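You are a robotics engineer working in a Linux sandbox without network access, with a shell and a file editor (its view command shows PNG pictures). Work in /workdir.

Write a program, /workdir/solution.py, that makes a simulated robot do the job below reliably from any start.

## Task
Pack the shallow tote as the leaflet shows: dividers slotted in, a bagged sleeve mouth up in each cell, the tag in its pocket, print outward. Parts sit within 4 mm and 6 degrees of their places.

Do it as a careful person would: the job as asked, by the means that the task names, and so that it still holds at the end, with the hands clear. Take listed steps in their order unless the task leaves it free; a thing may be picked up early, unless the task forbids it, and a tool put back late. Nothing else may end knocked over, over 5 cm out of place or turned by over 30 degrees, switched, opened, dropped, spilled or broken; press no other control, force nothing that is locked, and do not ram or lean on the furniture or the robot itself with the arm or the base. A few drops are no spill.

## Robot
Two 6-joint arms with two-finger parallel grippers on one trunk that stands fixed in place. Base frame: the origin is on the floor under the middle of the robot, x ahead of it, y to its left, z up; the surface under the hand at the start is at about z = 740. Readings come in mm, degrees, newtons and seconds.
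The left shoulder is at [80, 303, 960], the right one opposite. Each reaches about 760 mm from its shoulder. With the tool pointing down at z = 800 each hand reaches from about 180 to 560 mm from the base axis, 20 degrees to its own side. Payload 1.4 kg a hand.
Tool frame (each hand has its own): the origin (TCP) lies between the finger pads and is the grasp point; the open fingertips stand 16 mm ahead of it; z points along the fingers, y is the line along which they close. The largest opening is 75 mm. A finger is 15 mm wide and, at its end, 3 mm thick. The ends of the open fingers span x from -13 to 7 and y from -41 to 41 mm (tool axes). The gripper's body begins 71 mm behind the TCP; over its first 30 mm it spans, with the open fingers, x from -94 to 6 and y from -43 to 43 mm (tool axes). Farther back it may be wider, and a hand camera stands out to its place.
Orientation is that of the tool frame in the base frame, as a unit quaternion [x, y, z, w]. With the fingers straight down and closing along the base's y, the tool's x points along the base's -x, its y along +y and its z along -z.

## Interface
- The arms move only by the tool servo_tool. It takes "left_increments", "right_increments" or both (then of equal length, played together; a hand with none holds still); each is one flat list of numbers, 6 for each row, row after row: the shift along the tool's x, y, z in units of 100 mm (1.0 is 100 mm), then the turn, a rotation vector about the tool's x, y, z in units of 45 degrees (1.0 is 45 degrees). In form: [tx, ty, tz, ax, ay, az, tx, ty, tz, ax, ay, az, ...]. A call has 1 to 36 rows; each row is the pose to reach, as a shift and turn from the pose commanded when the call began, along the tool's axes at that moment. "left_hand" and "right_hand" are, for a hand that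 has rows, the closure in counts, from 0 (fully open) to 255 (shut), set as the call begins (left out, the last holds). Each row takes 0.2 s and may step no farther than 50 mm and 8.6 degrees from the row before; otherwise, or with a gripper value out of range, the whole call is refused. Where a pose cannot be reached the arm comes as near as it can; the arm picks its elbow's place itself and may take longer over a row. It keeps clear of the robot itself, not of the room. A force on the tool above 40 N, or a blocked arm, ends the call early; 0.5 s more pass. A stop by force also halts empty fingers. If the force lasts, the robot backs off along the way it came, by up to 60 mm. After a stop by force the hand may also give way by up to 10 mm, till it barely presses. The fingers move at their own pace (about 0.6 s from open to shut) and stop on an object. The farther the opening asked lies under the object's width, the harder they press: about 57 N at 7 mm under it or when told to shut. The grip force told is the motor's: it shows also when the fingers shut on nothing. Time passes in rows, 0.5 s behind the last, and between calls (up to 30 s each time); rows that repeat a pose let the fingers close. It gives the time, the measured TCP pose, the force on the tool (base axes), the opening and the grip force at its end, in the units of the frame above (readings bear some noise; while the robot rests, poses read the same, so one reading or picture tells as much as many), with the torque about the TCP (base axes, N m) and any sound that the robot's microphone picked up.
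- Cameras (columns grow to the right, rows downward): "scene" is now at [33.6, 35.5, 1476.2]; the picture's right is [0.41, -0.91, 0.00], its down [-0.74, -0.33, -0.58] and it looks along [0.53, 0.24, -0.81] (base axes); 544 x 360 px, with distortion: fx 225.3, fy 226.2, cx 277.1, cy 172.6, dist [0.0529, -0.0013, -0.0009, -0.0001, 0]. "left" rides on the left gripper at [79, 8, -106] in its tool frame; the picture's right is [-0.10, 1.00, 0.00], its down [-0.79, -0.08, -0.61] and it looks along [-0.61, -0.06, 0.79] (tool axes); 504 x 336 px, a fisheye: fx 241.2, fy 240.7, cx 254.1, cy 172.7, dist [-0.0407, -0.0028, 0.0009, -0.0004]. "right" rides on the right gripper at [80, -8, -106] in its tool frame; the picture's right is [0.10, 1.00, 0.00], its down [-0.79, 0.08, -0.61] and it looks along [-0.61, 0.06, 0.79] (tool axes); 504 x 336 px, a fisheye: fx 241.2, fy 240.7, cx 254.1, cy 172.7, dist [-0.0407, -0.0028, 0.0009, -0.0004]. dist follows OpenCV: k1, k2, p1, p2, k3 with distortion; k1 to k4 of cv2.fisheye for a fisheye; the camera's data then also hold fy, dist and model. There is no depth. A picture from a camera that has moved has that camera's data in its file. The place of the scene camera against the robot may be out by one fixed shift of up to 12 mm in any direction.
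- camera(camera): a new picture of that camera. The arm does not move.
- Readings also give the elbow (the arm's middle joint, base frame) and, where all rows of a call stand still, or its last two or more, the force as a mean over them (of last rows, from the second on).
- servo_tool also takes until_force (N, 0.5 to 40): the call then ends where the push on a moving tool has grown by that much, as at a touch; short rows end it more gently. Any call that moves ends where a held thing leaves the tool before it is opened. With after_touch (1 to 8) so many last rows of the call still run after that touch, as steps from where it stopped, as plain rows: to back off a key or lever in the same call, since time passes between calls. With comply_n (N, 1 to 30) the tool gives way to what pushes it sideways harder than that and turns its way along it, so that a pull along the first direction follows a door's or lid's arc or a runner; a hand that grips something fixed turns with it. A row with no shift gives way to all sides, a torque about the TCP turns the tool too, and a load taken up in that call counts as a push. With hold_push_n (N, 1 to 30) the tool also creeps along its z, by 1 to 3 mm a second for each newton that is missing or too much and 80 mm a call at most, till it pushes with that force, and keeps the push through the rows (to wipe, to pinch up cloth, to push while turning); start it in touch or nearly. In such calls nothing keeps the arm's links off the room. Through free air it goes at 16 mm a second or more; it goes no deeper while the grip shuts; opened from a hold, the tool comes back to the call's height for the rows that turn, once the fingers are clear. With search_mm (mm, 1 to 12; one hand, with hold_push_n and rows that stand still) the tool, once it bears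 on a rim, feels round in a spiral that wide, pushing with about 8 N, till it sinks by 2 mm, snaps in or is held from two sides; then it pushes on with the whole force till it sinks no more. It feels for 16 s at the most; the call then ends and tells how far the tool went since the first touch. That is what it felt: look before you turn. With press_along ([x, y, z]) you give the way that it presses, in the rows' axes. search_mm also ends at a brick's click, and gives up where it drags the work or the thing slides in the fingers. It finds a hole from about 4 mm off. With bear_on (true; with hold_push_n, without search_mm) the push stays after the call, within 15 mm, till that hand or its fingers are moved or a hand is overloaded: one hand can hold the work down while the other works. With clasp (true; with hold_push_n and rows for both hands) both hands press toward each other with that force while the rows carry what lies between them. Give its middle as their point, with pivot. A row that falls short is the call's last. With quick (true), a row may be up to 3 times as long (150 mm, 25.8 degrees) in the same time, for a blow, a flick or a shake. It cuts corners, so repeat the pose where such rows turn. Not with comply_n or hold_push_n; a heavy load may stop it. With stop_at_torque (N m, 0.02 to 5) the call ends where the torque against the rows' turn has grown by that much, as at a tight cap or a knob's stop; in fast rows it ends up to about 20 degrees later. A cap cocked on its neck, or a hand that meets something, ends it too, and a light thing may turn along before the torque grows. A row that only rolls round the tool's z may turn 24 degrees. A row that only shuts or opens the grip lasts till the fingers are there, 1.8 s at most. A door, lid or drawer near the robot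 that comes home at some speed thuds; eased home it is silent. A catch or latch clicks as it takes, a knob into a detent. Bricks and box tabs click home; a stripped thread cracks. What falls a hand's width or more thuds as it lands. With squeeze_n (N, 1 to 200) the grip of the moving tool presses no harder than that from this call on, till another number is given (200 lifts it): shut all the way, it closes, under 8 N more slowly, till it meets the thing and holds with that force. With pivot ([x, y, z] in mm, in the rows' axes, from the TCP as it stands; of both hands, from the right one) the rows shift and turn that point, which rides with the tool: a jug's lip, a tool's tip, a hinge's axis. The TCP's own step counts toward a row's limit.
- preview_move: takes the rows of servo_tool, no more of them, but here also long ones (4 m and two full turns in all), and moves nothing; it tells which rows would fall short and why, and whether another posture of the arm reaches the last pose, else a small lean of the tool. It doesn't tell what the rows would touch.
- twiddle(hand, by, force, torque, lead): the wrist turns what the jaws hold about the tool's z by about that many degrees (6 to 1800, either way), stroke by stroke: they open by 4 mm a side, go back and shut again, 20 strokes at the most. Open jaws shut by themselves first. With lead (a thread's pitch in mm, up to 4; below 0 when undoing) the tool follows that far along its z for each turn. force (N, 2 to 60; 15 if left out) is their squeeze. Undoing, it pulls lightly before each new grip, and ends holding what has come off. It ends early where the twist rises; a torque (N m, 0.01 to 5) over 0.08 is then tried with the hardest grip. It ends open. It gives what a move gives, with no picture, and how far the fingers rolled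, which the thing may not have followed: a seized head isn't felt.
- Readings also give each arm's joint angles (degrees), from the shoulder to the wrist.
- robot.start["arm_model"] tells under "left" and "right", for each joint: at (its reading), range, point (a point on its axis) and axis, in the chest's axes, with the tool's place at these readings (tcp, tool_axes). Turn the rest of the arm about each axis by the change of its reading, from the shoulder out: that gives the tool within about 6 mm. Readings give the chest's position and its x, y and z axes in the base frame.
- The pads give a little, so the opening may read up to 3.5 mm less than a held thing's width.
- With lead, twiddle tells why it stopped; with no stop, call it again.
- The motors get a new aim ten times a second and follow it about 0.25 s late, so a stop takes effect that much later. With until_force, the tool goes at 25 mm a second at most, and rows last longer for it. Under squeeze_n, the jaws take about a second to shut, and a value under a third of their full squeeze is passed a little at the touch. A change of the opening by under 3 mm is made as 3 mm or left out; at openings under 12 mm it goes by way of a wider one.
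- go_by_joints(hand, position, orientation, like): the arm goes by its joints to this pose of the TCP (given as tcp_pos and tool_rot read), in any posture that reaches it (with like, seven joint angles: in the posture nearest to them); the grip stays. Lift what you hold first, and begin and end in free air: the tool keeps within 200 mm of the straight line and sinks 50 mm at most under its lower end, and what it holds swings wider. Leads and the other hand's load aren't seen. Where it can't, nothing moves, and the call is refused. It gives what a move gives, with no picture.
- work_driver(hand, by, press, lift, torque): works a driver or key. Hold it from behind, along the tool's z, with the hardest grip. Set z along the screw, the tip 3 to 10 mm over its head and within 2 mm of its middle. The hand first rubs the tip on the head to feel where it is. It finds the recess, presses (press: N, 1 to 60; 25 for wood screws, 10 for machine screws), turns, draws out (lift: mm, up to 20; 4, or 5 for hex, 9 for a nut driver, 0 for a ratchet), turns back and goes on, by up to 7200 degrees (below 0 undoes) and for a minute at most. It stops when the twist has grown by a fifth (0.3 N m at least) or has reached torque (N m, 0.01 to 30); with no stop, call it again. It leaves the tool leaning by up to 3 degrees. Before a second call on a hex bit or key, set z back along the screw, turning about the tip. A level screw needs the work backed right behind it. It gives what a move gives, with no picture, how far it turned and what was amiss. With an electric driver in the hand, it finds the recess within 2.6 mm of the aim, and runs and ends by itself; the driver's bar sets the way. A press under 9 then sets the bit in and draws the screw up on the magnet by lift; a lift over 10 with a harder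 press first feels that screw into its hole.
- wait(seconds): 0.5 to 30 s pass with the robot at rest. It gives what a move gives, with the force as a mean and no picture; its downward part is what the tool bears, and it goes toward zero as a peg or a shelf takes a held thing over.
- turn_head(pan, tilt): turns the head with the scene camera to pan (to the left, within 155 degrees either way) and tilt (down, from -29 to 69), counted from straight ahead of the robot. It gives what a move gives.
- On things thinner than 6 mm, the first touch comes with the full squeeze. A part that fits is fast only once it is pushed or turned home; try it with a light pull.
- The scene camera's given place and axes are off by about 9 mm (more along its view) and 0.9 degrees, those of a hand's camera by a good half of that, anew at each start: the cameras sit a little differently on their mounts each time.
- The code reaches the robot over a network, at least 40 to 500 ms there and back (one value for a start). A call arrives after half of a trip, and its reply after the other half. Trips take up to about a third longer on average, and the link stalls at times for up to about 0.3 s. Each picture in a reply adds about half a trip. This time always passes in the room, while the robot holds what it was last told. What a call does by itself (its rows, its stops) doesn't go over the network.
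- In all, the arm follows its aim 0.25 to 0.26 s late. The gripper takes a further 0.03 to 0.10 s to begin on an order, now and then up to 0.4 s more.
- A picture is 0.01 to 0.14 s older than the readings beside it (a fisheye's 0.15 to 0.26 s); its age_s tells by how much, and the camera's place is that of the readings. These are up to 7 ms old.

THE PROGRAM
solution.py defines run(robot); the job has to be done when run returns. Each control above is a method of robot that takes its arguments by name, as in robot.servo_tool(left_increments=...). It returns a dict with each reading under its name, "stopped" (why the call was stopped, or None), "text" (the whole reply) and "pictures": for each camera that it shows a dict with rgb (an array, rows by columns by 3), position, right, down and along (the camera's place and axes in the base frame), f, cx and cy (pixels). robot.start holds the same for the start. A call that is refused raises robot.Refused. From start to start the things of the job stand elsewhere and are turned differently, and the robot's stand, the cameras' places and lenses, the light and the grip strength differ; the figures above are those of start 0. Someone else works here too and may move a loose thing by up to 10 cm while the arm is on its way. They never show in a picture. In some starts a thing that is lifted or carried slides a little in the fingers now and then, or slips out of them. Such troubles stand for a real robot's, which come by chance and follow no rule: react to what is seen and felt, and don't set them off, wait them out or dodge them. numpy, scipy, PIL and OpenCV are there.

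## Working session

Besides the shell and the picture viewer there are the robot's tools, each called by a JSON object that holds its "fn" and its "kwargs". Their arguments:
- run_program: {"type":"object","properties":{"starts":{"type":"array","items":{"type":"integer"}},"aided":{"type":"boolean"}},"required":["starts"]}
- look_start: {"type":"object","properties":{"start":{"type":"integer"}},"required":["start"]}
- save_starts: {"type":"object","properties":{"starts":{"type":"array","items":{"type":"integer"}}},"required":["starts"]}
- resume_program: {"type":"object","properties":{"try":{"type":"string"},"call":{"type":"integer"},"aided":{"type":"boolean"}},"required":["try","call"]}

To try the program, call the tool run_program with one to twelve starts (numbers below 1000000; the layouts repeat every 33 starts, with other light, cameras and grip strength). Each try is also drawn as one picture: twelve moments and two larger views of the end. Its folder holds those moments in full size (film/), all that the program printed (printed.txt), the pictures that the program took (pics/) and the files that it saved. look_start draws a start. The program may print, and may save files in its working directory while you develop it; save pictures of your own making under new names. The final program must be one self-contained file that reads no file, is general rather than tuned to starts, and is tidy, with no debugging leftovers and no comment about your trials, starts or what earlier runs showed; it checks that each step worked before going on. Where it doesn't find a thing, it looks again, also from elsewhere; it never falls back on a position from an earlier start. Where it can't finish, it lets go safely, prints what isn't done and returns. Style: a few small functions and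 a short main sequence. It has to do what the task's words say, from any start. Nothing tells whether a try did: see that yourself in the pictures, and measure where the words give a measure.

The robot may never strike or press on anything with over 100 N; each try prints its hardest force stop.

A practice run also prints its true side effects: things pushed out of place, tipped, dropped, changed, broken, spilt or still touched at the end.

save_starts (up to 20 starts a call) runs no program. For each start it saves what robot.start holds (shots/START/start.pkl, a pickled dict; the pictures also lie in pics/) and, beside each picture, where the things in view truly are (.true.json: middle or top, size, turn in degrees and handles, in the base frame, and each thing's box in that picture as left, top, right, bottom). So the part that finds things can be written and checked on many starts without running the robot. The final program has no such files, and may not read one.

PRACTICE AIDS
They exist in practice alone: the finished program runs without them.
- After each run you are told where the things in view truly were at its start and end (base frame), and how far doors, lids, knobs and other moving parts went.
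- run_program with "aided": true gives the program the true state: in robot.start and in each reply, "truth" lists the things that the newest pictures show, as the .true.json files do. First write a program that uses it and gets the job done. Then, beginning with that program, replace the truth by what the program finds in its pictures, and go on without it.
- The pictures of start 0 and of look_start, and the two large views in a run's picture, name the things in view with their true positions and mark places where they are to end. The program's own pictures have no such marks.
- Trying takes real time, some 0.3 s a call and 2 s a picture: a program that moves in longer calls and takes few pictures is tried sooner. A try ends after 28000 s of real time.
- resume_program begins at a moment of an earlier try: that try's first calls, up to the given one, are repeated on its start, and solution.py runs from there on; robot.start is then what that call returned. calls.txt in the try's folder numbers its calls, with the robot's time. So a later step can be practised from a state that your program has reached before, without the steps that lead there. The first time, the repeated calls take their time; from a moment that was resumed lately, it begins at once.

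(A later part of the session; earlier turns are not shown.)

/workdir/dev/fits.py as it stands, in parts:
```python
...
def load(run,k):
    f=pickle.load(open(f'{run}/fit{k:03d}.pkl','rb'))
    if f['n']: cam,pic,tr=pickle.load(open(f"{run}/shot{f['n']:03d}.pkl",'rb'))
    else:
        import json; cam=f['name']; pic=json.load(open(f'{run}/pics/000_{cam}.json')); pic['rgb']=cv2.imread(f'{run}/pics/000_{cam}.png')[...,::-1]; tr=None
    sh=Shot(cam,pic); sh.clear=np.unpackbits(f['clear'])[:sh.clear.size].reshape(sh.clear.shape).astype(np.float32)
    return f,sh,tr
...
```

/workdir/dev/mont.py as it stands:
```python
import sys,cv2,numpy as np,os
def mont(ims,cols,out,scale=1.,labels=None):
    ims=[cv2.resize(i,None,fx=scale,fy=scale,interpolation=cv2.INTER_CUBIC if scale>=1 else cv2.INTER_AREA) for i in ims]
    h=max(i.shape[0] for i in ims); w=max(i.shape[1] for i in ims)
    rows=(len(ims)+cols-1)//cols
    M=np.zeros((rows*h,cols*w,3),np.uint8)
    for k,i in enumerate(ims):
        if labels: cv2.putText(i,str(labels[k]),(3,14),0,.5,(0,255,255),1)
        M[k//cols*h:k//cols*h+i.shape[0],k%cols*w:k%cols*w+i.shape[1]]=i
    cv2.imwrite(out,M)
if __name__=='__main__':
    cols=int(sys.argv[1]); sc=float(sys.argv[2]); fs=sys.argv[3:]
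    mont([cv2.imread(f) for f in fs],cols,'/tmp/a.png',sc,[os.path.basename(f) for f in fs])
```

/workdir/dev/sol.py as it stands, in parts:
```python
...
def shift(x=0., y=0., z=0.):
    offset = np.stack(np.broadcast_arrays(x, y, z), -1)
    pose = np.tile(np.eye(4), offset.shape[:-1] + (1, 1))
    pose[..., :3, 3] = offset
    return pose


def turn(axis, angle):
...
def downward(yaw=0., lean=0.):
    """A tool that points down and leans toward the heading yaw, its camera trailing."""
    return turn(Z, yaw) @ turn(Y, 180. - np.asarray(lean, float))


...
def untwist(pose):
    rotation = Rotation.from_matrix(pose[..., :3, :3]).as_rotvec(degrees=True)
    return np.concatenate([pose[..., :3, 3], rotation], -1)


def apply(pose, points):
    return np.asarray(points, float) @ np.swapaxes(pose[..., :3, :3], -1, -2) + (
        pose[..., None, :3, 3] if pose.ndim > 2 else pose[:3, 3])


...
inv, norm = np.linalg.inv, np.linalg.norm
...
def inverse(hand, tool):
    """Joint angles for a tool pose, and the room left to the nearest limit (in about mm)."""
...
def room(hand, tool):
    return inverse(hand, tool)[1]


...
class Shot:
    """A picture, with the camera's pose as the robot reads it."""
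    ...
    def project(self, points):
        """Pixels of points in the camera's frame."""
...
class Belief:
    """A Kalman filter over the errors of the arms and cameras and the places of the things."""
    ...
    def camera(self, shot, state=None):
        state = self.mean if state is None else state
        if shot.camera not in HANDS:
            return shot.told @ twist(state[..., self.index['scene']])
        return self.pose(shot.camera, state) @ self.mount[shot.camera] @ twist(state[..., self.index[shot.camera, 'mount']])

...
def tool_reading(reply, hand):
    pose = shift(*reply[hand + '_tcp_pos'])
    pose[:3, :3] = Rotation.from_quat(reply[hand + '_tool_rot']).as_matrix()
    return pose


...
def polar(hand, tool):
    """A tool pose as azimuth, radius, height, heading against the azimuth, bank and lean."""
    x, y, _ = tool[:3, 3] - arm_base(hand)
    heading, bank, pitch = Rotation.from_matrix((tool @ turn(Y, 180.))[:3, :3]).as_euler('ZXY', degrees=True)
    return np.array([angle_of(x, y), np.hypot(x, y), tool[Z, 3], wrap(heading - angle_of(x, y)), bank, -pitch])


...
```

View /workdir/runs/010_start9/film.png

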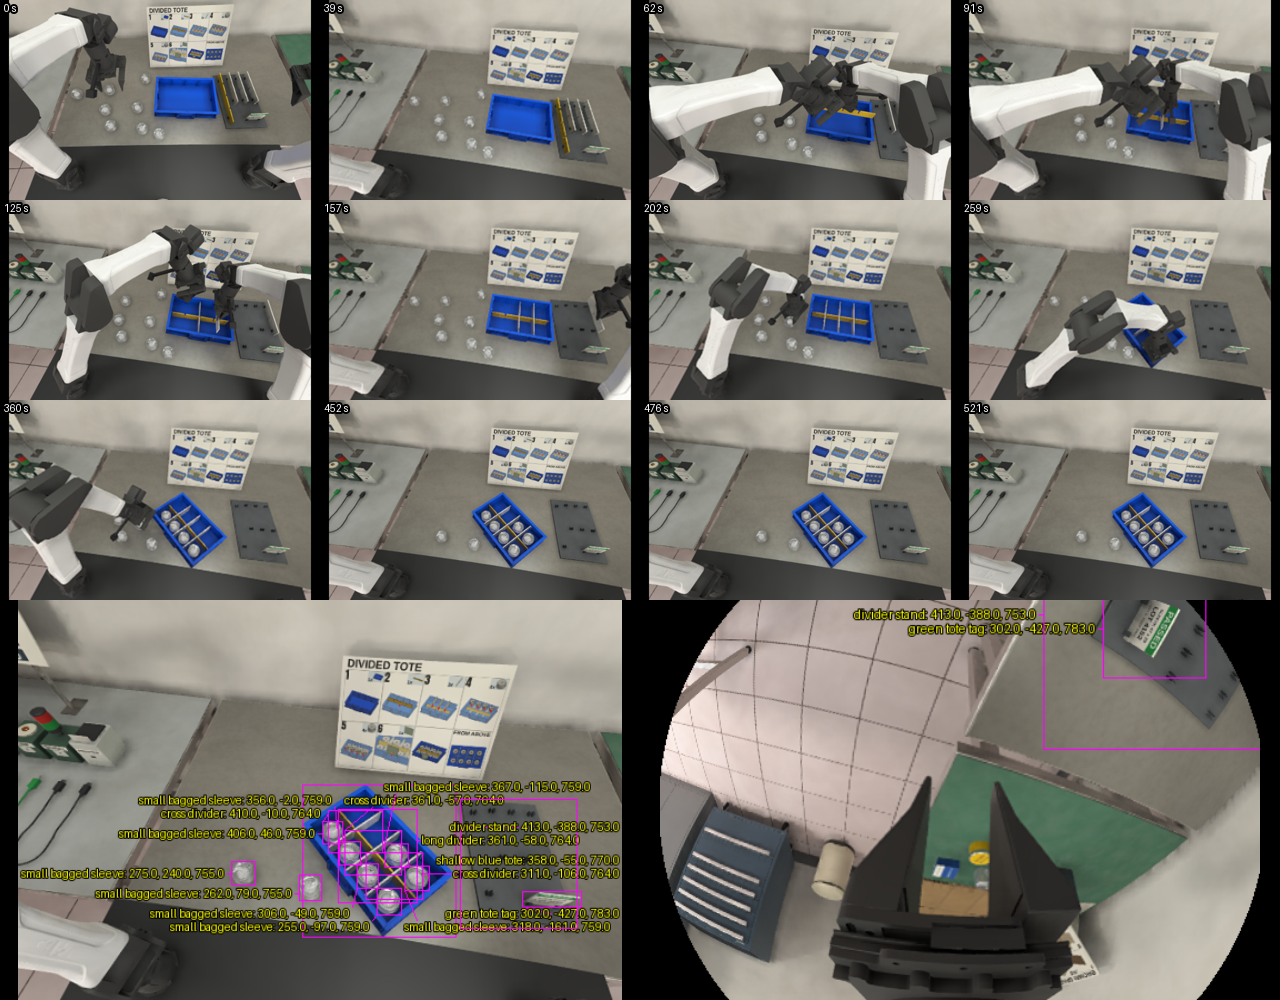

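```bash
cd /workdir; cat dev/fits.py; cat dev/ed.py; cat dev/build.py; python dev/fits.py 010_start9 3 1 3 5 6; sed -n 305,340p runs/010_start9/log.txt
```

```text
"""usage: fits.py run cols scale[:crop] fit numbers... -> /tmp/a.png (fits on the same picture are joined with +)"""
import sys,pickle,glob; sys.path.insert(0,'/workdir/dev')
import sol,cv2,numpy as np
from sol import *
from mont import mont
def load(run,k):
    f=pickle.load(open(f'{run}/fit{k:03d}.pkl','rb'))
    if f['n']: cam,pic,tr=pickle.load(open(f"{run}/shot{f['n']:03d}.pkl",'rb'))
    else:
        import json; cam=f['name']; pic=json.load(open(f'{run}/pics/000_{cam}.json')); pic['rgb']=cv2.imread(f'{run}/pics/000_{cam}.png')[...,::-1]; tr=None
    sh=Shot(cam,pic); sh.clear=np.unpackbits(f['clear'])[:sh.clear.size].reshape(sh.clear.shape).astype(np.float32)
    return f,sh,tr
def draw(run,ks,scale,crop=0):
    im=None
    for k in ks:
        f,sh,_=load(run,k)
        if im is None: im=cv2.resize((sh.rgb[...,::-1]*(.7+.3*sh.clear[...,None])).astype(np.uint8),None,fx=scale,fy=scale,interpolation=cv2.INTER_CUBIC)
        px=(sh.project(apply(f['pose']@twist(f['fit'][0]),f['edges'][:,:3]))+.5)*scale-.5
        for u,v in px:
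            if 0<=u<im.shape[1]-1 and 0<=v<im.shape[0]-1: cv2.circle(im,(int(round(u)),int(round(v))),1 if scale>=2 else 0,(0,0,255) if f['ok'] else (255,0,255),-1)
    if crop:
        u,v=np.clip(np.median(px,0),0,im.shape[1::-1]).astype(int); im=cv2.copyMakeBorder(im,crop,crop,crop,crop,0)[v:v+2*crop,u:u+2*crop].copy()
    return im
def find(run): return run if '/' in run else glob.glob(f'/workdir/runs/*{run}')[-1]
if __name__=='__main__':
    run=find(sys.argv[1]); sc,*crop=sys.argv[3].split(':')
    mont([draw(run,[int(k) for k in a.split('+')],float(sc),int(crop[0]) if crop else 0) for a in sys.argv[4:]],int(sys.argv[2]),'/tmp/a.png',1,sys.argv[4:])
def sub(f,*pairs):
    p=f if f.startswith('/') else '/workdir/src/'+f; s=open(p).read()
    for a,b in zip(pairs[::2],pairs[1::2]):
        assert a in s,(f,a); s=s.replace(a,b)
    open(p,'w').write(s)
def between(f,a,b,new):
    p=f if f.startswith('/') else '/workdir/src/'+f; s=open(p).read(); i=s.index(a); j=s.index(b,i+1) if b else len(s)
    open(p,'w').write(s[:i]+new+s[j:])
"""usage: build.py [extra dev files...]  -> /workdir/solution.py and /workdir/dev/sol.py (importable, no extras)"""
import sys,glob
body=''.join(open(f).read() for f in sorted(glob.glob('/workdir/src/[a-z]_*.py')))
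open('/workdir/dev/sol.py','w').write(body)
if sys.argv[1:]!=['-']:
    open('/workdir/solution.py','w').write(body+''.join('\n\n'+open('/workdir/dev/'+f).read() for f in sys.argv[1:]))
[230 t401] mv l 1 [370 -118 779] miss [0.1 -0.5 -1.1] [0.3 0.1 0.2] room 51 w 47.1 
[231 t401] f131 l tote ok 63 1.00 [-0.8 -0.2 0.2 0 0.1 0] m0.8 [364.6 -61.7 43.6]
[232 t402] mv l 2 [370 -118 772] miss [0.7 -0.1 3.8] [-0.1 -0.1 -0.2] room 50 w 47.1 c
[233 t404] grip left (np.float64(58.0),) 58.0
[234 t407] mv l 7 [371 -118 831] miss [1.5 -2 3] [-0.6 -0.5 0.3] room 41 w 58.0 c
[235 t407] f132 l tote ok 78 1.00 [0 -0.2 0.1 -0.1 0 0.1] m0.5 [364.4 -61.6 43.6]
[235 t407] f133 l part ok 68 0.86 [0.6 0.3 0.1 0 0 0] m0.3 seat [0.6 0.3 0.1 0 0 0] err [-4 -7 0] tilt 0/0
[235 t407] == take_sleeve step 10
[236 t408] grip left (70.0,) 70.2
[237 t412] mv l 12 [268 92 832] miss [1.7 -1.7 1.7] [0.6 -0.9 0.1] room 30 w 70.2 
[238 t412] f134 l part ok 93 0.91 [-0.6 -3.9 0.7 0 0.1 0] m0.7 at [264.7 89.9 770.5] err [7 -3 1] tilt 0/0
[239 t414] mv l 5 [265 90 795] miss [3 -0.2 -0.1] [0.1 -0.4 -0.2] room 61 w 70.2 
[240 t414] f135 l part ok 97 0.94 [0.5 -1.1 0.3 -0.1 0 -0.1] m1.0 at [264.4 89.3 770.7] err [6 -4 1] tilt 0/0
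[241 t416] mv l 3 [264 89 773] miss [2.6 0 15.6] [0 -0.3 -0.2] room 62 w 70.2 
[242 t417] mv l 2 [264 89 773] miss [2.5 0 15.6] [0 -0.3 -0.2] room 62 w 70.2 
[243 t418] grip left (0.0,) 0.0
[243 t418] !! take_sleeve the sleeve was not gripped
[243 t418] == recover step 10
[244 t420] grip left (24.0,) 23.9
[245 t421] mv r 3 [135 -580 990] miss [0.7 -0.1 0.6] [0.1 -0.1 -0.2] room 48 w 32.2 
[246 t427] mv l 23 [135 580 990] miss [-2.8 -0.9 -4.1] [0.1 0.2 -0.2] room 48 w 23.9 
[248 t428] f136 s tote ok 175 0.99 [-3.9 -2.7 0.6 0.1 0 0.1] m0.8 [366.4 -59.5 43.6]
[248 t428] f137 s stand ok 222 0.93 [0.2 0 0.2 0 -0.1 0.1] m0.4 [415.6 -389.8 1.6]
[248 t428] == take_sleeve step 10
[249 t430] grip left (70.0,) 69.9
[250 t435] mv l 22 [270 82 832] miss [1.3 -0.2 -1.3] [0.1 -0.2 0.1] room 50 w 69.9 
[251 t435] f138 l part ok 91 0.83 [-2 -5.7 0.4 -0.1 0.2 0] m0.9 at [264.8 79.5 770.4] err [7 -4 0] tilt 0/0
[252 t438] mv l 5 [265 79 794] miss [0.9 1.8 -0.5] [0 -0.1 0.1] room 69 w 69.9 
[253 t438] f139 l part ok 90 0.87 [0.1 -1.3 0.5 -0.1 0 -0.1] m1.2 at [264.3 79 770.6] err [6 -4 1] tilt 0/0
[254 t439] mv l 3 [264 79 773] miss [0.9 2.2 16.5] [-0.1 -0.1 0.2] room 69 w 69.9 
[255 t440] mv l 3 [264 79 773] miss [0.9 2.2 16.5] [-0.1 -0.1 0.2] room 68 w 69.9 
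[256 t442] grip left (0.0,) 0.0
[256 t442] !! take_sleeve the sleeve was not gripped
[256 t442] == recover step 10
[257 t443] grip left (24.0,) 23.9
[258 t445] mv r 3 [135 -580 990] miss [-1 -0.2 0.4] [0.1 -0.1 0.1] room 48 w 32.2 
```

View /tmp/a.png

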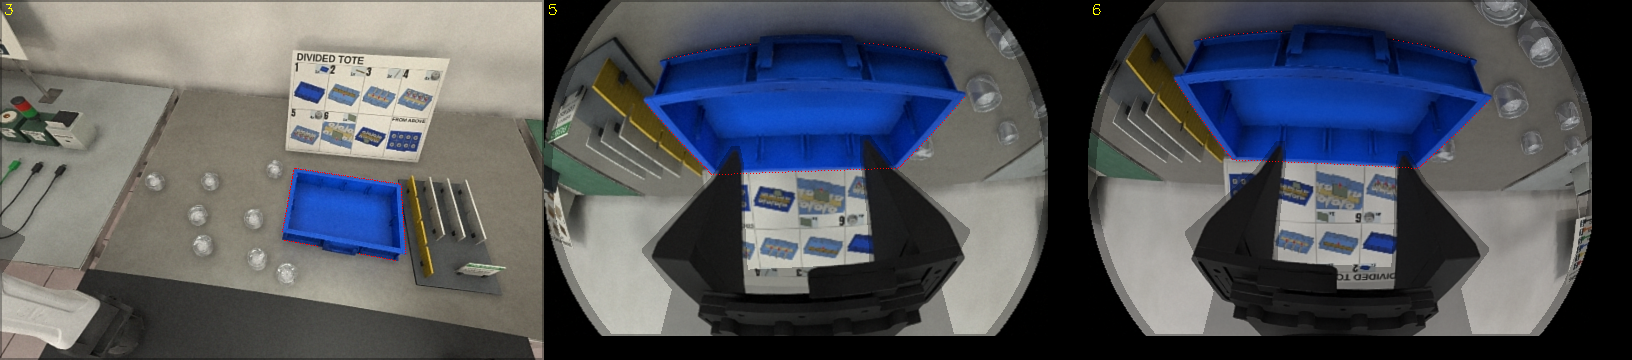

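```bash
cd /workdir; python dev/fits.py 010_start9 2 1.6 134 135 138 139; sed -n 341,390p runs/010_start9/log.txt | grep -v "mv r\|recover\|stand"; sed -n 238,243p runs/010_start9/calls.txt | cut -c1-400
```

```text
[259 t450] mv l 23 [135 580 990] miss [-2.9 1.4 8.2] [-0.1 -0.3 -0.2] room 48 w 23.9 
[261 t452] f140 s tote ok 175 0.99 [-3.7 -2.8 0.4 0 0 0.1] m0.7 [366.4 -59.6 43.5]
[261 t452] == take_sleeve step 10
[262 t453] grip left (70.0,) 70.2
[263 t459] mv l 22 [270 82 832] miss [-0.5 0.3 4.1] [0.1 0.2 0.1] room 44 w 70.2 
[264 t459] f142 l part ok 89 0.83 [-1.9 -5.9 0.6 -0.1 0.1 0] m0.9 at [264.6 79.4 770.5] err [7 -4 0] tilt 0/0
[265 t461] mv l 6 [265 79 794] miss [0.5 -0.9 2.1] [0.2 0.3 0] room 69 w 70.2 
[266 t461] f143 l part ok 92 0.87 [0.1 -1.5 0.5 -0.1 0 -0.1] m1.3 at [264 78.9 770.7] err [6 -4 1] tilt 0/0
[267 t463] mv l 3 [264 79 773] miss [1.4 -0.3 15] [0.2 0.3 0] room 69 w 70.2 
[268 t464] mv l 2 [264 79 773] miss [1.8 -0.2 15] [-0.1 0.3 -0.1] room 69 w 70.2 
[269 t465] grip left (0.0,) 0.0
[269 t465] !! take_sleeve the sleeve was not gripped
[270 t467] grip left (24.0,) 23.9
[272 t474] mv l 23 [135 580 990] miss [0.2 3.4 1.5] [0.2 0.3 0.1] room 48 w 23.9 
[274 t476] f144 s tote ok 175 0.99 [-3.7 -2.9 0.3 0 0 0.1] m0.6 [366.4 -59.5 43.6]
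[274 t476] == take_sleeve step 10
[275 t478] grip left (70.0,) 69.7
[276 t483] mv l 22 [270 82 832] miss [-0.5 1.3 3.2] [-0.1 -0.1 0] room 46 w 69.7 
[277 t483] f146 l part ok 92 0.83 [-1.9 -5.2 0.6 -0.1 0.2 0] m0.9 at [265.1 79.8 770.5] err [7 -3 1] tilt 0/0
[278 t486] mv l 6 [265 80 795] miss [0 -0.1 0.3] [0 0.1 0.1] room 69 w 69.7 
[279 t486] f147 l part ok 88 0.83 [-0.2 -2 0.2 -0.2 0 -0.1] m1.6 at [264.2 79.2 770.6] err [6 -4 1] tilt 0/0
[280 t487] mv l 3 [264 79 773] miss [1.3 0.2 15.7] [-0.2 0.2 0] room 69 w 69.7 
[281 t488] mv l 2 [264 79 773] miss [1.1 0.1 15.4] [-0.2 0.2 0] room 69 w 69.7 
[282 t490] grip left (0.0,) 0.0
[282 t490] !! take_sleeve the sleeve was not gripped
[283 t491] grip left (24.0,) 23.9
[285 t498] mv l 23 [135 580 990] miss [1.6 0.5 -1.2] [0.1 0.1 0] room 48 w 23.9 
[287 t500] f148 s tote ok 175 0.99 [-3.6 -2.9 0.2 0 0 0.1] m0.5 [366.4 -59.5 43.6]
[287 t500] == take_sleeve step 10
[288 t502] grip left (70.0,) 69.9
[289 t507] mv l 22 [270 82 832] miss [-0.1 2.2 -1.3] [0.1 -0.2 -0.1] room 48 w 69.9 
[290 t507] f150 l part ok 93 0.85 [-1.7 -5.7 0.6 -0.1 0 0] m0.8 at [264.8 79.4 770.5] err [7 -4 0] tilt 0/0
[291 t509] mv l 5 [265 79 794] miss [0.2 0.4 -0.2] [0.1 0 0] room 69 w 69.9 
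[292 t509] f151 l part ok 87 0.83 [-0.3 -1.3 0.4 -0.1 0 -0.1] m1.3 at [264.1 79.1 770.7] err [6 -4 1] tilt 0/0
[293 t511] mv l 3 [264 79 773] miss [1.2 0.1 15.1] [0 0.1 0.1] room 69 w 69.9 
[294 t512] mv l 2 [264 79 773] miss [1.2 0 15.1] [0 0.1 0.1] room 69 w 69.9 
[295 t514] grip left (0.0,) 0.0
[295 t514] !! take_sleeve the sleeve was not gripped
[297 t521] mv l 24 [135 580 990] miss [0.6 -1.5 -4.1] [0.1 0.1 0] room 48 w 0.0 
238 412.1 s camera
239 414.2 s servo_tool
240 414.4 s camera
241 415.9 s servo_tool
242 417.1 s servo_tool
243 418.5 s servo_tool
```

View /tmp/a.png

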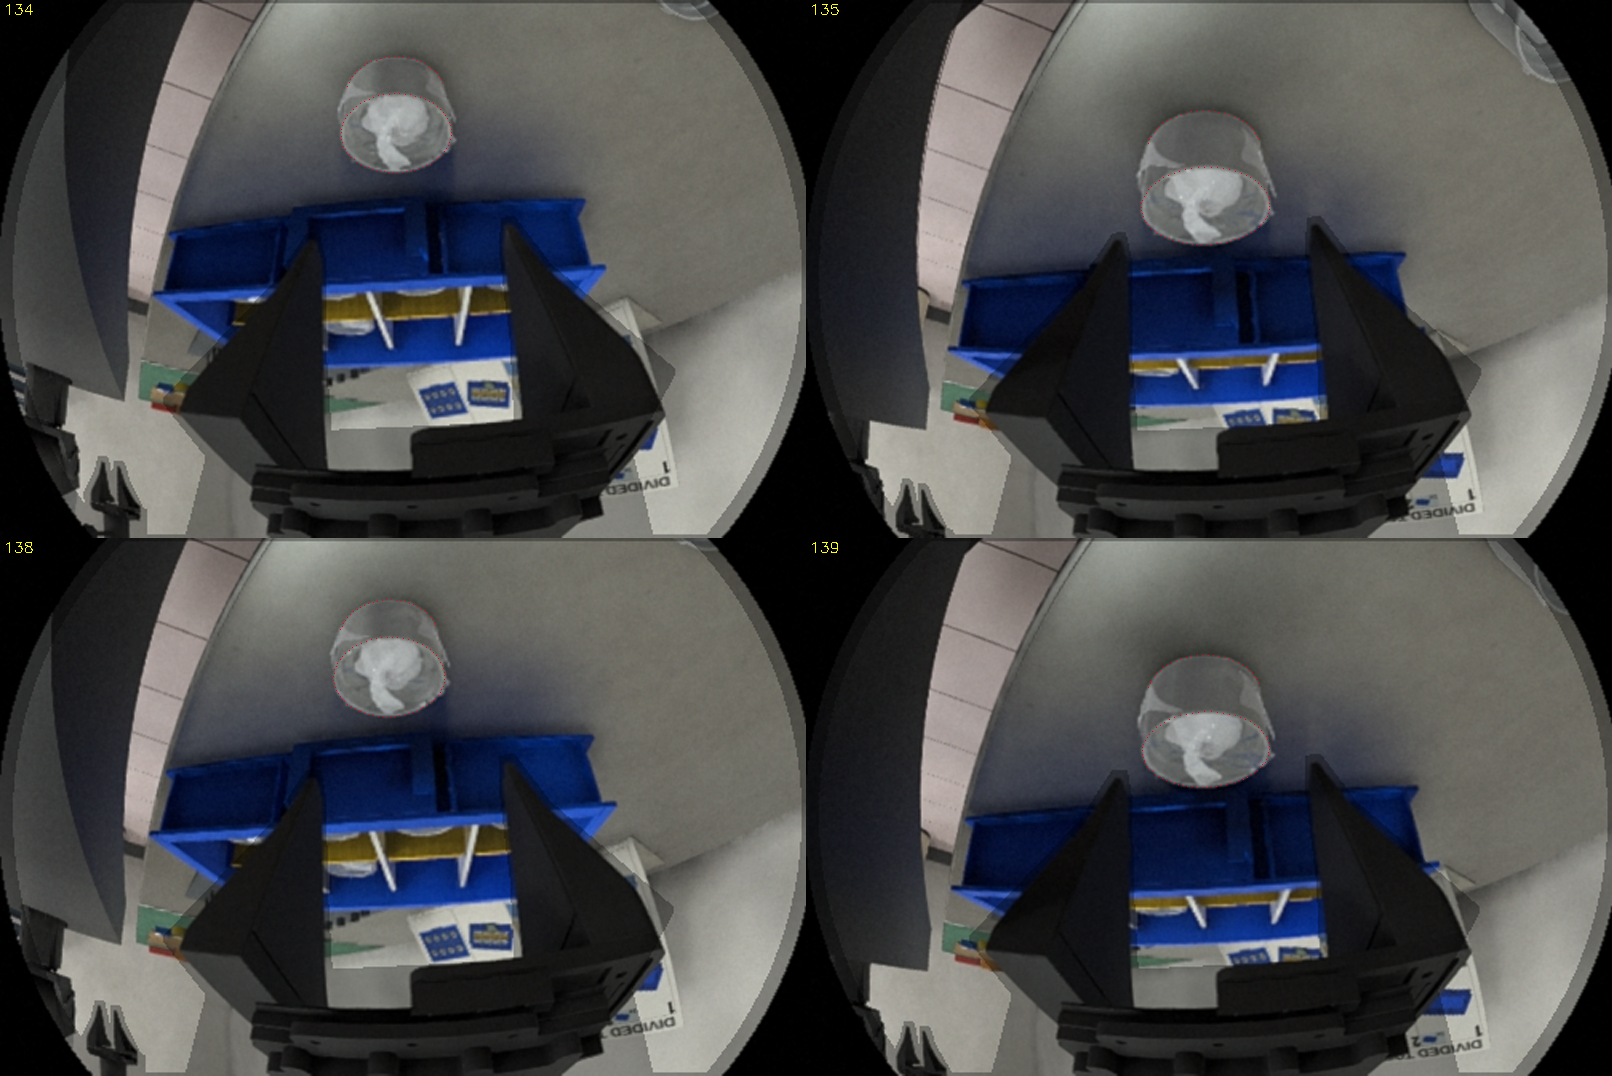

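```bash
cd /workdir; cp solution.py /tmp/solution_dbg.py; python dev/build.py - ; cat dev/sol.py > solution.py; cat >> solution.py <<'E'

def run(robot):
    np.set_printoptions(precision=1, suppress=True)
    s = robot.start
    print(s['left_tcp_pos'], s['left_joint angles'], s['left_elbow'])
    T = tool_reading(s, 'left')
    print(polar('left', T), inverse('left', T))
    def rows(dzs): return (untwist(inv(T) @ shift(z=np.array(dzs, float)) @ T) / np.repeat([100., 45.], 3)).ravel().tolist()
    print(robot.preview_move(left_increments=rows([-5, -10, -15, -20, -25, -30]))['text'][:900])
    r = robot.servo_tool(left_increments=rows([-5, -10, -15, -20, -22, -22]))
    print(r['text'][:1200])
    r = robot.camera(camera='scene'); r = robot.camera(camera='left')
E
```

```text
(no output)
```

{"fn": "resume_program", "kwargs": {"try": "010_start9", "call": 239}}

```text
start 9: the program ran to its end; ended at 417 s after 4 calls; force stops 0; side effects: none; picture: runs/011_start9/film.png
truly, at the start (base frame, mm): shallow blue tote middle [411.0, -116.0, 770.0], turned -93.0 degrees; long divider middle [413.0, -316.0, 768.0], turned 2.0 degrees; cross divider middle [465.0, -362.0, 768.0], turned 2.0 degrees; cross divider middle [466.0, -410.0, 768.0], turned 2.0 degrees; cross divider middle [468.0, -458.0, 768.0], turned 2.0 degrees; green tote tag middle [302.0, -427.0, 783.0], turned -88.0 degrees; small bagged sleeve middle [446.0, 437.0, 755.0], turned 46.0 degrees; small bagged sleeve middle [232.0, 15.0, 755.0], turned 171.0 degrees; small bagged sleeve middle [275.0, 240.0, 755.0], turned 71.0 degrees; small bagged sleeve middle [366.0, 123.0, 755.0], turned -157.0 degrees; small bagged sleeve middle [357.0, 279.0, 755.0], turned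 127.0 degrees; small bagged sleeve middle [469.0, 276.0, 755.0], turned 176.0 degrees; small bagged sleeve middle [540.0, 89.0, 755.0], turned 72.0 degrees; small bagged sleeve middle [258.0, 93.0, 755.0], turned -69.0 degrees; divider stand middle [413.0, -388.0, 753.0], turned -88.0 degrees
truly, at the end (base frame, mm): shallow blue tote middle [358.0, -55.0, 770.0], turned -136.0 degrees; long divider middle [361.0, -58.0, 764.0], turned 44.0 degrees; cross divider middle [361.0, -57.0, 764.0], turned -46.0 degrees; cross divider middle [311.0, -106.0, 764.0], turned -46.0 degrees; cross divider middle [410.0, -10.0, 764.0], turned -46.0 degrees; green tote tag middle [302.0, -427.0, 783.0], turned -88.0 degrees; small bagged sleeve middle [356.0, -2.0, 759.0], turned 74.0 degrees; small bagged sleeve middle [406.0, 46.0, 759.0], turned -70.0 degrees; small bagged sleeve middle [275.0, 240.0, 755.0], turned 71.0 degrees; small bagged sleeve middle [318.0, -161.0, 759.0], turned 82.0 degrees; small bagged sleeve middle [367.0, -115.0, 759.0], turned 21.0 degrees; small bagged sleeve middle [306.0, -49.0, 759.0], turned -140.0 degrees; small bagged sleeve middle [255.0, -97.0, 759.0], turned -49.0 degrees; small bagged sleeve middle [258.0, 93.0, 755.0], turned -69.0 degrees; divider stand middle [413.0, -388.0, 753.0], turned -88.0 degrees
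[264.6, 93.8, 792.6] [45.2, 10.4, 0.0, 142.0, 3.9, 89.6, -1.3] [108.1, 252.1, 1220.0]
[-45.2 290.5 792.6  -1.3   0.1  23.7] (array([-45.2,  10.4, 142. ,   3.9,  -0.4,  -1.3]), np.float64(64.24668457273748))
every row is in reach
clock: 416.4
left_tcp_pos: [263.1, 93.5, 785.3]
left_tool_rot: [0.388, 0.9, -0.078, 0.184]
left_ft_force: [1.0, -0.4, 21.1]
left_wrist_torque: [2.1, 2.28, -0.14]
left_gripper_width: 70.2
left_finger_force: 0.0
left_joint angles: [45.5, 12.1, 0.0, 142.1, 2.6, 89.7, -1.1]
left_elbow: [113.1, 246.0, 1218.0]
right_tcp_pos: [136.2, -577.9, 990.9]
right_tool_rot: [0.586, 0.807, -0.053, 0.058]
right_ft_force: [0.2, -0.1, -0.6]
right_wrist_torque: [0.01, -0.01, 0.0]
right_gripper_width: 32.2
right_finger_force: 0.1
right_joint angles: [-74.0, 4.8, 0.0, 96.2, 70.0, 90.6, -2.1]
right_elbow: [72.0, -340.0, 1223.1]
left joints allow a turn about the tool's z of: [50.0, 0.0]
chest position: [-0.2, -0.1, 959.9]
chest axes: [[1.0, 0.0, 0.0], [0.0, 1.0, 0.0], [0.0, 0.0, 1.0]]
head pan, tilt: [8.0, 56.0]
```

```bash
cd /workdir; cat dev/sol.py > solution.py; cat >> solution.py <<'E'

def run(robot):
    import pickle
    np.set_printoptions(precision=1, suppress=True)
    b = Belief(robot.start) if False else None
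    T = tool_reading(robot.start, 'left')
    def rows(dzs): return (untwist(inv(T) @ shift(z=np.array(dzs, float)) @ T) / np.repeat([100., 45.], 3)).ravel().tolist()
    r = robot.servo_tool(left_increments=rows([-5, -10, -15, -20, -22, -22]))
    out = []
    for pan in (70, 20):
        robot.turn_head(pan=pan, tilt=69)
        out.append(robot.camera(camera='scene')['pictures']['scene'])
    R = tool_reading(robot.start, 'right')
    for pos, yaw, lean in (((330, -130, 960), 110, 35), ((400, -150, 1000), 100, 45)):
        P = shift(*pos) @ downward(yaw, lean)
        P = shift(*pos) @ downward(60, 0) @ turn(X, 0)
        for bank in (60, -60):
            try:
                G = P @ turn(X, bank)
                if room('right', G) < 5: continue
                robot.go_by_joints(hand='right', position=list(G[:3, 3]), orientation=list(Rotation.from_matrix(G[:3, :3]).as_quat()))
                out.append(robot.camera(camera='right')['pictures']['right'])
            except robot.Refused as e: print(e)
    pickle.dump(out, open('trunk.pkl', 'wb'))
E
```

```text
(no output)
```

{"fn": "resume_program", "kwargs": {"try": "010_start9", "call": 239}}

```text
start 9: the program ran to its end; ended at 425 s after 9 calls; force stops 0; side effects: none; picture: runs/012_start9/film.png
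truly, at the start (base frame, mm): shallow blue tote middle [411.0, -116.0, 770.0], turned -93.0 degrees; long divider middle [413.0, -316.0, 768.0], turned 2.0 degrees; cross divider middle [465.0, -362.0, 768.0], turned 2.0 degrees; cross divider middle [466.0, -410.0, 768.0], turned 2.0 degrees; cross divider middle [468.0, -458.0, 768.0], turned 2.0 degrees; green tote tag middle [302.0, -427.0, 783.0], turned -88.0 degrees; small bagged sleeve middle [446.0, 437.0, 755.0], turned 46.0 degrees; small bagged sleeve middle [232.0, 15.0, 755.0], turned 171.0 degrees; small bagged sleeve middle [275.0, 240.0, 755.0], turned 71.0 degrees; small bagged sleeve middle [366.0, 123.0, 755.0], turned -157.0 degrees; small bagged sleeve middle [357.0, 279.0, 755.0], turned 127.0 degrees; small bagged sleeve middle [469.0, 276.0, 755.0], turned 176.0 degrees; small bagged sleeve middle [540.0, 89.0, 755.0], turned 72.0 degrees; small bagged sleeve middle [258.0, 93.0, 755.0], turned -69.0 degrees; divider stand middle [413.0, -388.0, 753.0], turned -88.0 degrees
truly, at the end (base frame, mm): shallow blue tote middle [358.0, -55.0, 770.0], turned -136.0 degrees; long divider middle [361.0, -58.0, 764.0], turned 44.0 degrees; cross divider middle [361.0, -57.0, 764.0], turned -46.0 degrees; cross divider middle [311.0, -106.0, 764.0], turned -46.0 degrees; cross divider middle [410.0, -10.0, 764.0], turned -46.0 degrees; green tote tag middle [302.0, -427.0, 783.0], turned -88.0 degrees; small bagged sleeve middle [356.0, -2.0, 759.0], turned 74.0 degrees; small bagged sleeve middle [406.0, 46.0, 759.0], turned -70.0 degrees; small bagged sleeve middle [275.0, 240.0, 755.0], turned 71.0 degrees; small bagged sleeve middle [318.0, -161.0, 759.0], turned 82.0 degrees; small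 bagged sleeve middle [367.0, -115.0, 759.0], turned 21.0 degrees; small bagged sleeve middle [306.0, -49.0, 759.0], turned -140.0 degrees; small bagged sleeve middle [255.0, -97.0, 759.0], turned -49.0 degrees; small bagged sleeve middle [258.0, 93.0, 755.0], turned -69.0 degrees; divider stand middle [413.0, -388.0, 753.0], turned -88.0 degrees; tote leaflet middle [728.0, -141.0, 873.0], turned -89.0 degrees
```

```bash
cd /workdir; python - <<'E'
import sys,pickle; sys.path.insert(0,'dev')
from sol import *
from mont import mont
P=pickle.load(open('runs/012_start9/trunk.pkl','rb'))
ims=[]
for p in P:
    print(np.round(p['position']),np.round(p['along'],2))
    im=np.clip((p['rgb'][...,::-1]/255.)**.55*255,0,255).astype(np.uint8)
    ims.append(cv2.resize(im,None,fx=1.5,fy=1.5,interpolation=cv2.INTER_CUBIC))
mont(ims,2,'/tmp/a.png',1)
E
```

```text
[ -24.   61. 1457.] [ 0.12  0.34 -0.93]
[  15.   22. 1457.] [ 0.34  0.12 -0.93]
[ 220. -158. 1022.] [ 0.88  0.18 -0.43]
[ 284. -176. 1059.] [ 0.87  0.19 -0.46]
```

View /tmp/a.png

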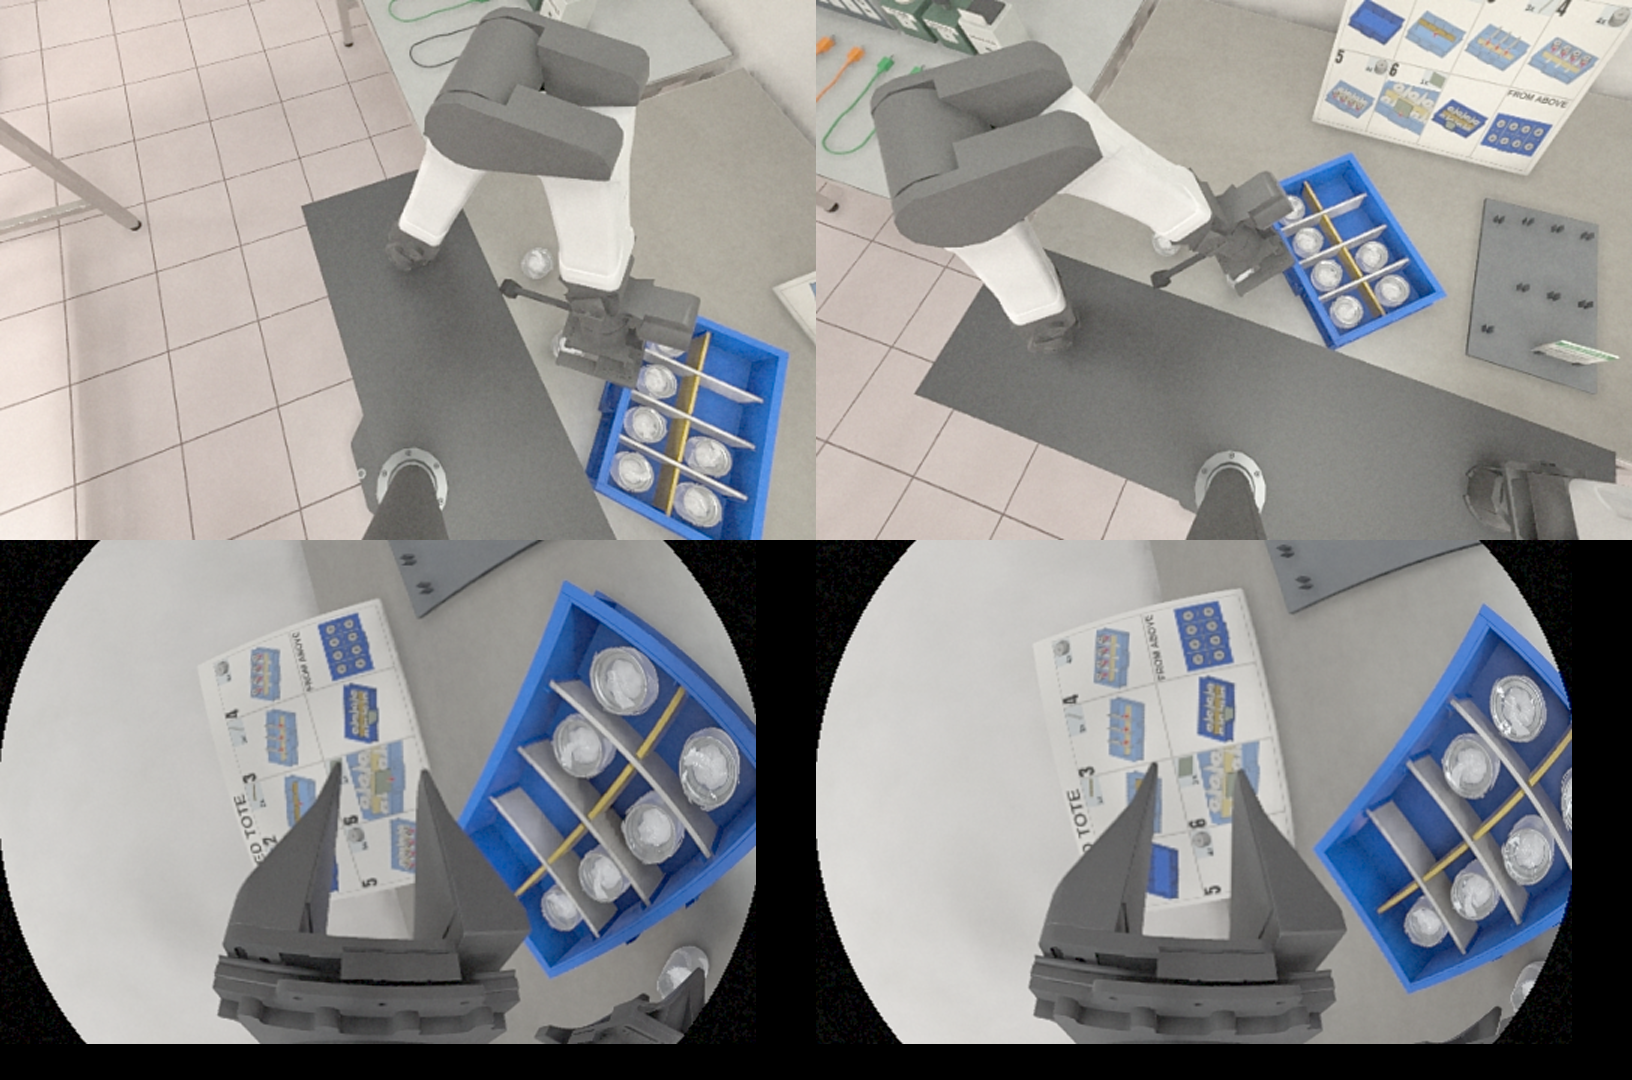

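```bash
cd /workdir; python - <<'E'
import sys,pickle; sys.path.insert(0,'dev')
from sol import *
from mont import mont
np.set_printoptions(precision=0,suppress=True)
P=pickle.load(open('runs/012_start9/trunk.pkl','rb'))
sh=Shot('scene',P[1])
def back(sh,px,z):
    from scipy.optimize import least_squares
    f=lambda p: sh.project(apply(inv(sh.told),np.array([[p[0],p[1],z]])))[0]-px
    return least_squares(f,[100,0]).x
pts={'backleft':(915,393),'frontright':(1613,452),'lbase':(1050,335),'rbase':(1492,500),'front1':(1110,272),'front2':(1330,347),'back2':(1150,485),'mast':(1231,485),'cam':(1160,279)}
for z in (800,820,840,860,880,900):
    print(z,{k:back(sh,(np.array(v)-[816,0])/1.5,z) for k,v in pts.items()})
im=np.clip((P[1]['rgb'][...,::-1]/255.)**.5*255,0,255).astype(np.uint8)
a=cv2.resize(im[130:260,110:310],None,fx=4,fy=4,interpolation=cv2.INTER_CUBIC)
im=np.clip((P[0]['rgb'][...,::-1]/255.)**.5*255,0,255).astype(np.uint8)
b=cv2.resize(im[130:260,240:440],None,fx=4,fy=4,interpolation=cv2.INTER_CUBIC)
mont([a,b],2,'/tmp/a.png',1)
E
```

```text
800 {'backleft': array([-94., 467.]), 'frontright': array([ 168., -472.]), 'lbase': array([ 43., 329.]), 'rbase': array([  52., -331.]), 'front1': array([166., 288.]), 'front2': array([171., -81.]), 'back2': array([-91., 101.]), 'mast': array([-54.,  -2.]), 'cam': array([183., 207.])}
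820 {'backleft': array([-90., 453.]), 'frontright': array([ 163., -457.]), 'lbase': array([ 42., 319.]), 'rbase': array([  51., -320.]), 'front1': array([162., 280.]), 'front2': array([166., -78.]), 'back2': array([-88.,  99.]), 'mast': array([-52.,  -1.]), 'cam': array([178., 201.])}
840 {'backleft': array([-87., 439.]), 'frontright': array([ 159., -442.]), 'lbase': array([ 41., 310.]), 'rbase': array([  50., -310.]), 'front1': array([157., 272.]), 'front2': array([162., -75.]), 'back2': array([-85.,  97.]), 'mast': array([-50.,  -1.]), 'cam': array([173., 196.])}
860 {'backleft': array([-84., 426.]), 'frontright': array([ 154., -427.]), 'lbase': array([ 40., 301.]), 'rbase': array([  48., -299.]), 'front1': array([152., 264.]), 'front2': array([157., -72.]), 'back2': array([-81.,  94.]), 'mast': array([-48.,   0.]), 'cam': array([167., 190.])}
880 {'backleft': array([-81., 412.]), 'frontright': array([ 149., -412.]), 'lbase': array([ 39., 291.]), 'rbase': array([  47., -288.]), 'front1': array([148., 256.]), 'front2': array([152., -69.]), 'back2': array([-78.,  92.]), 'mast': array([-46.,   1.]), 'cam': array([162., 184.])}
900 {'backleft': array([-77., 399.]), 'frontright': array([ 145., -397.]), 'lbase': array([ 39., 282.]), 'rbase': array([  46., -277.]), 'front1': array([143., 248.]), 'front2': array([147., -65.]), 'back2': array([-75.,  89.]), 'mast': array([-44.,   2.]), 'cam': array([157., 179.])}
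```

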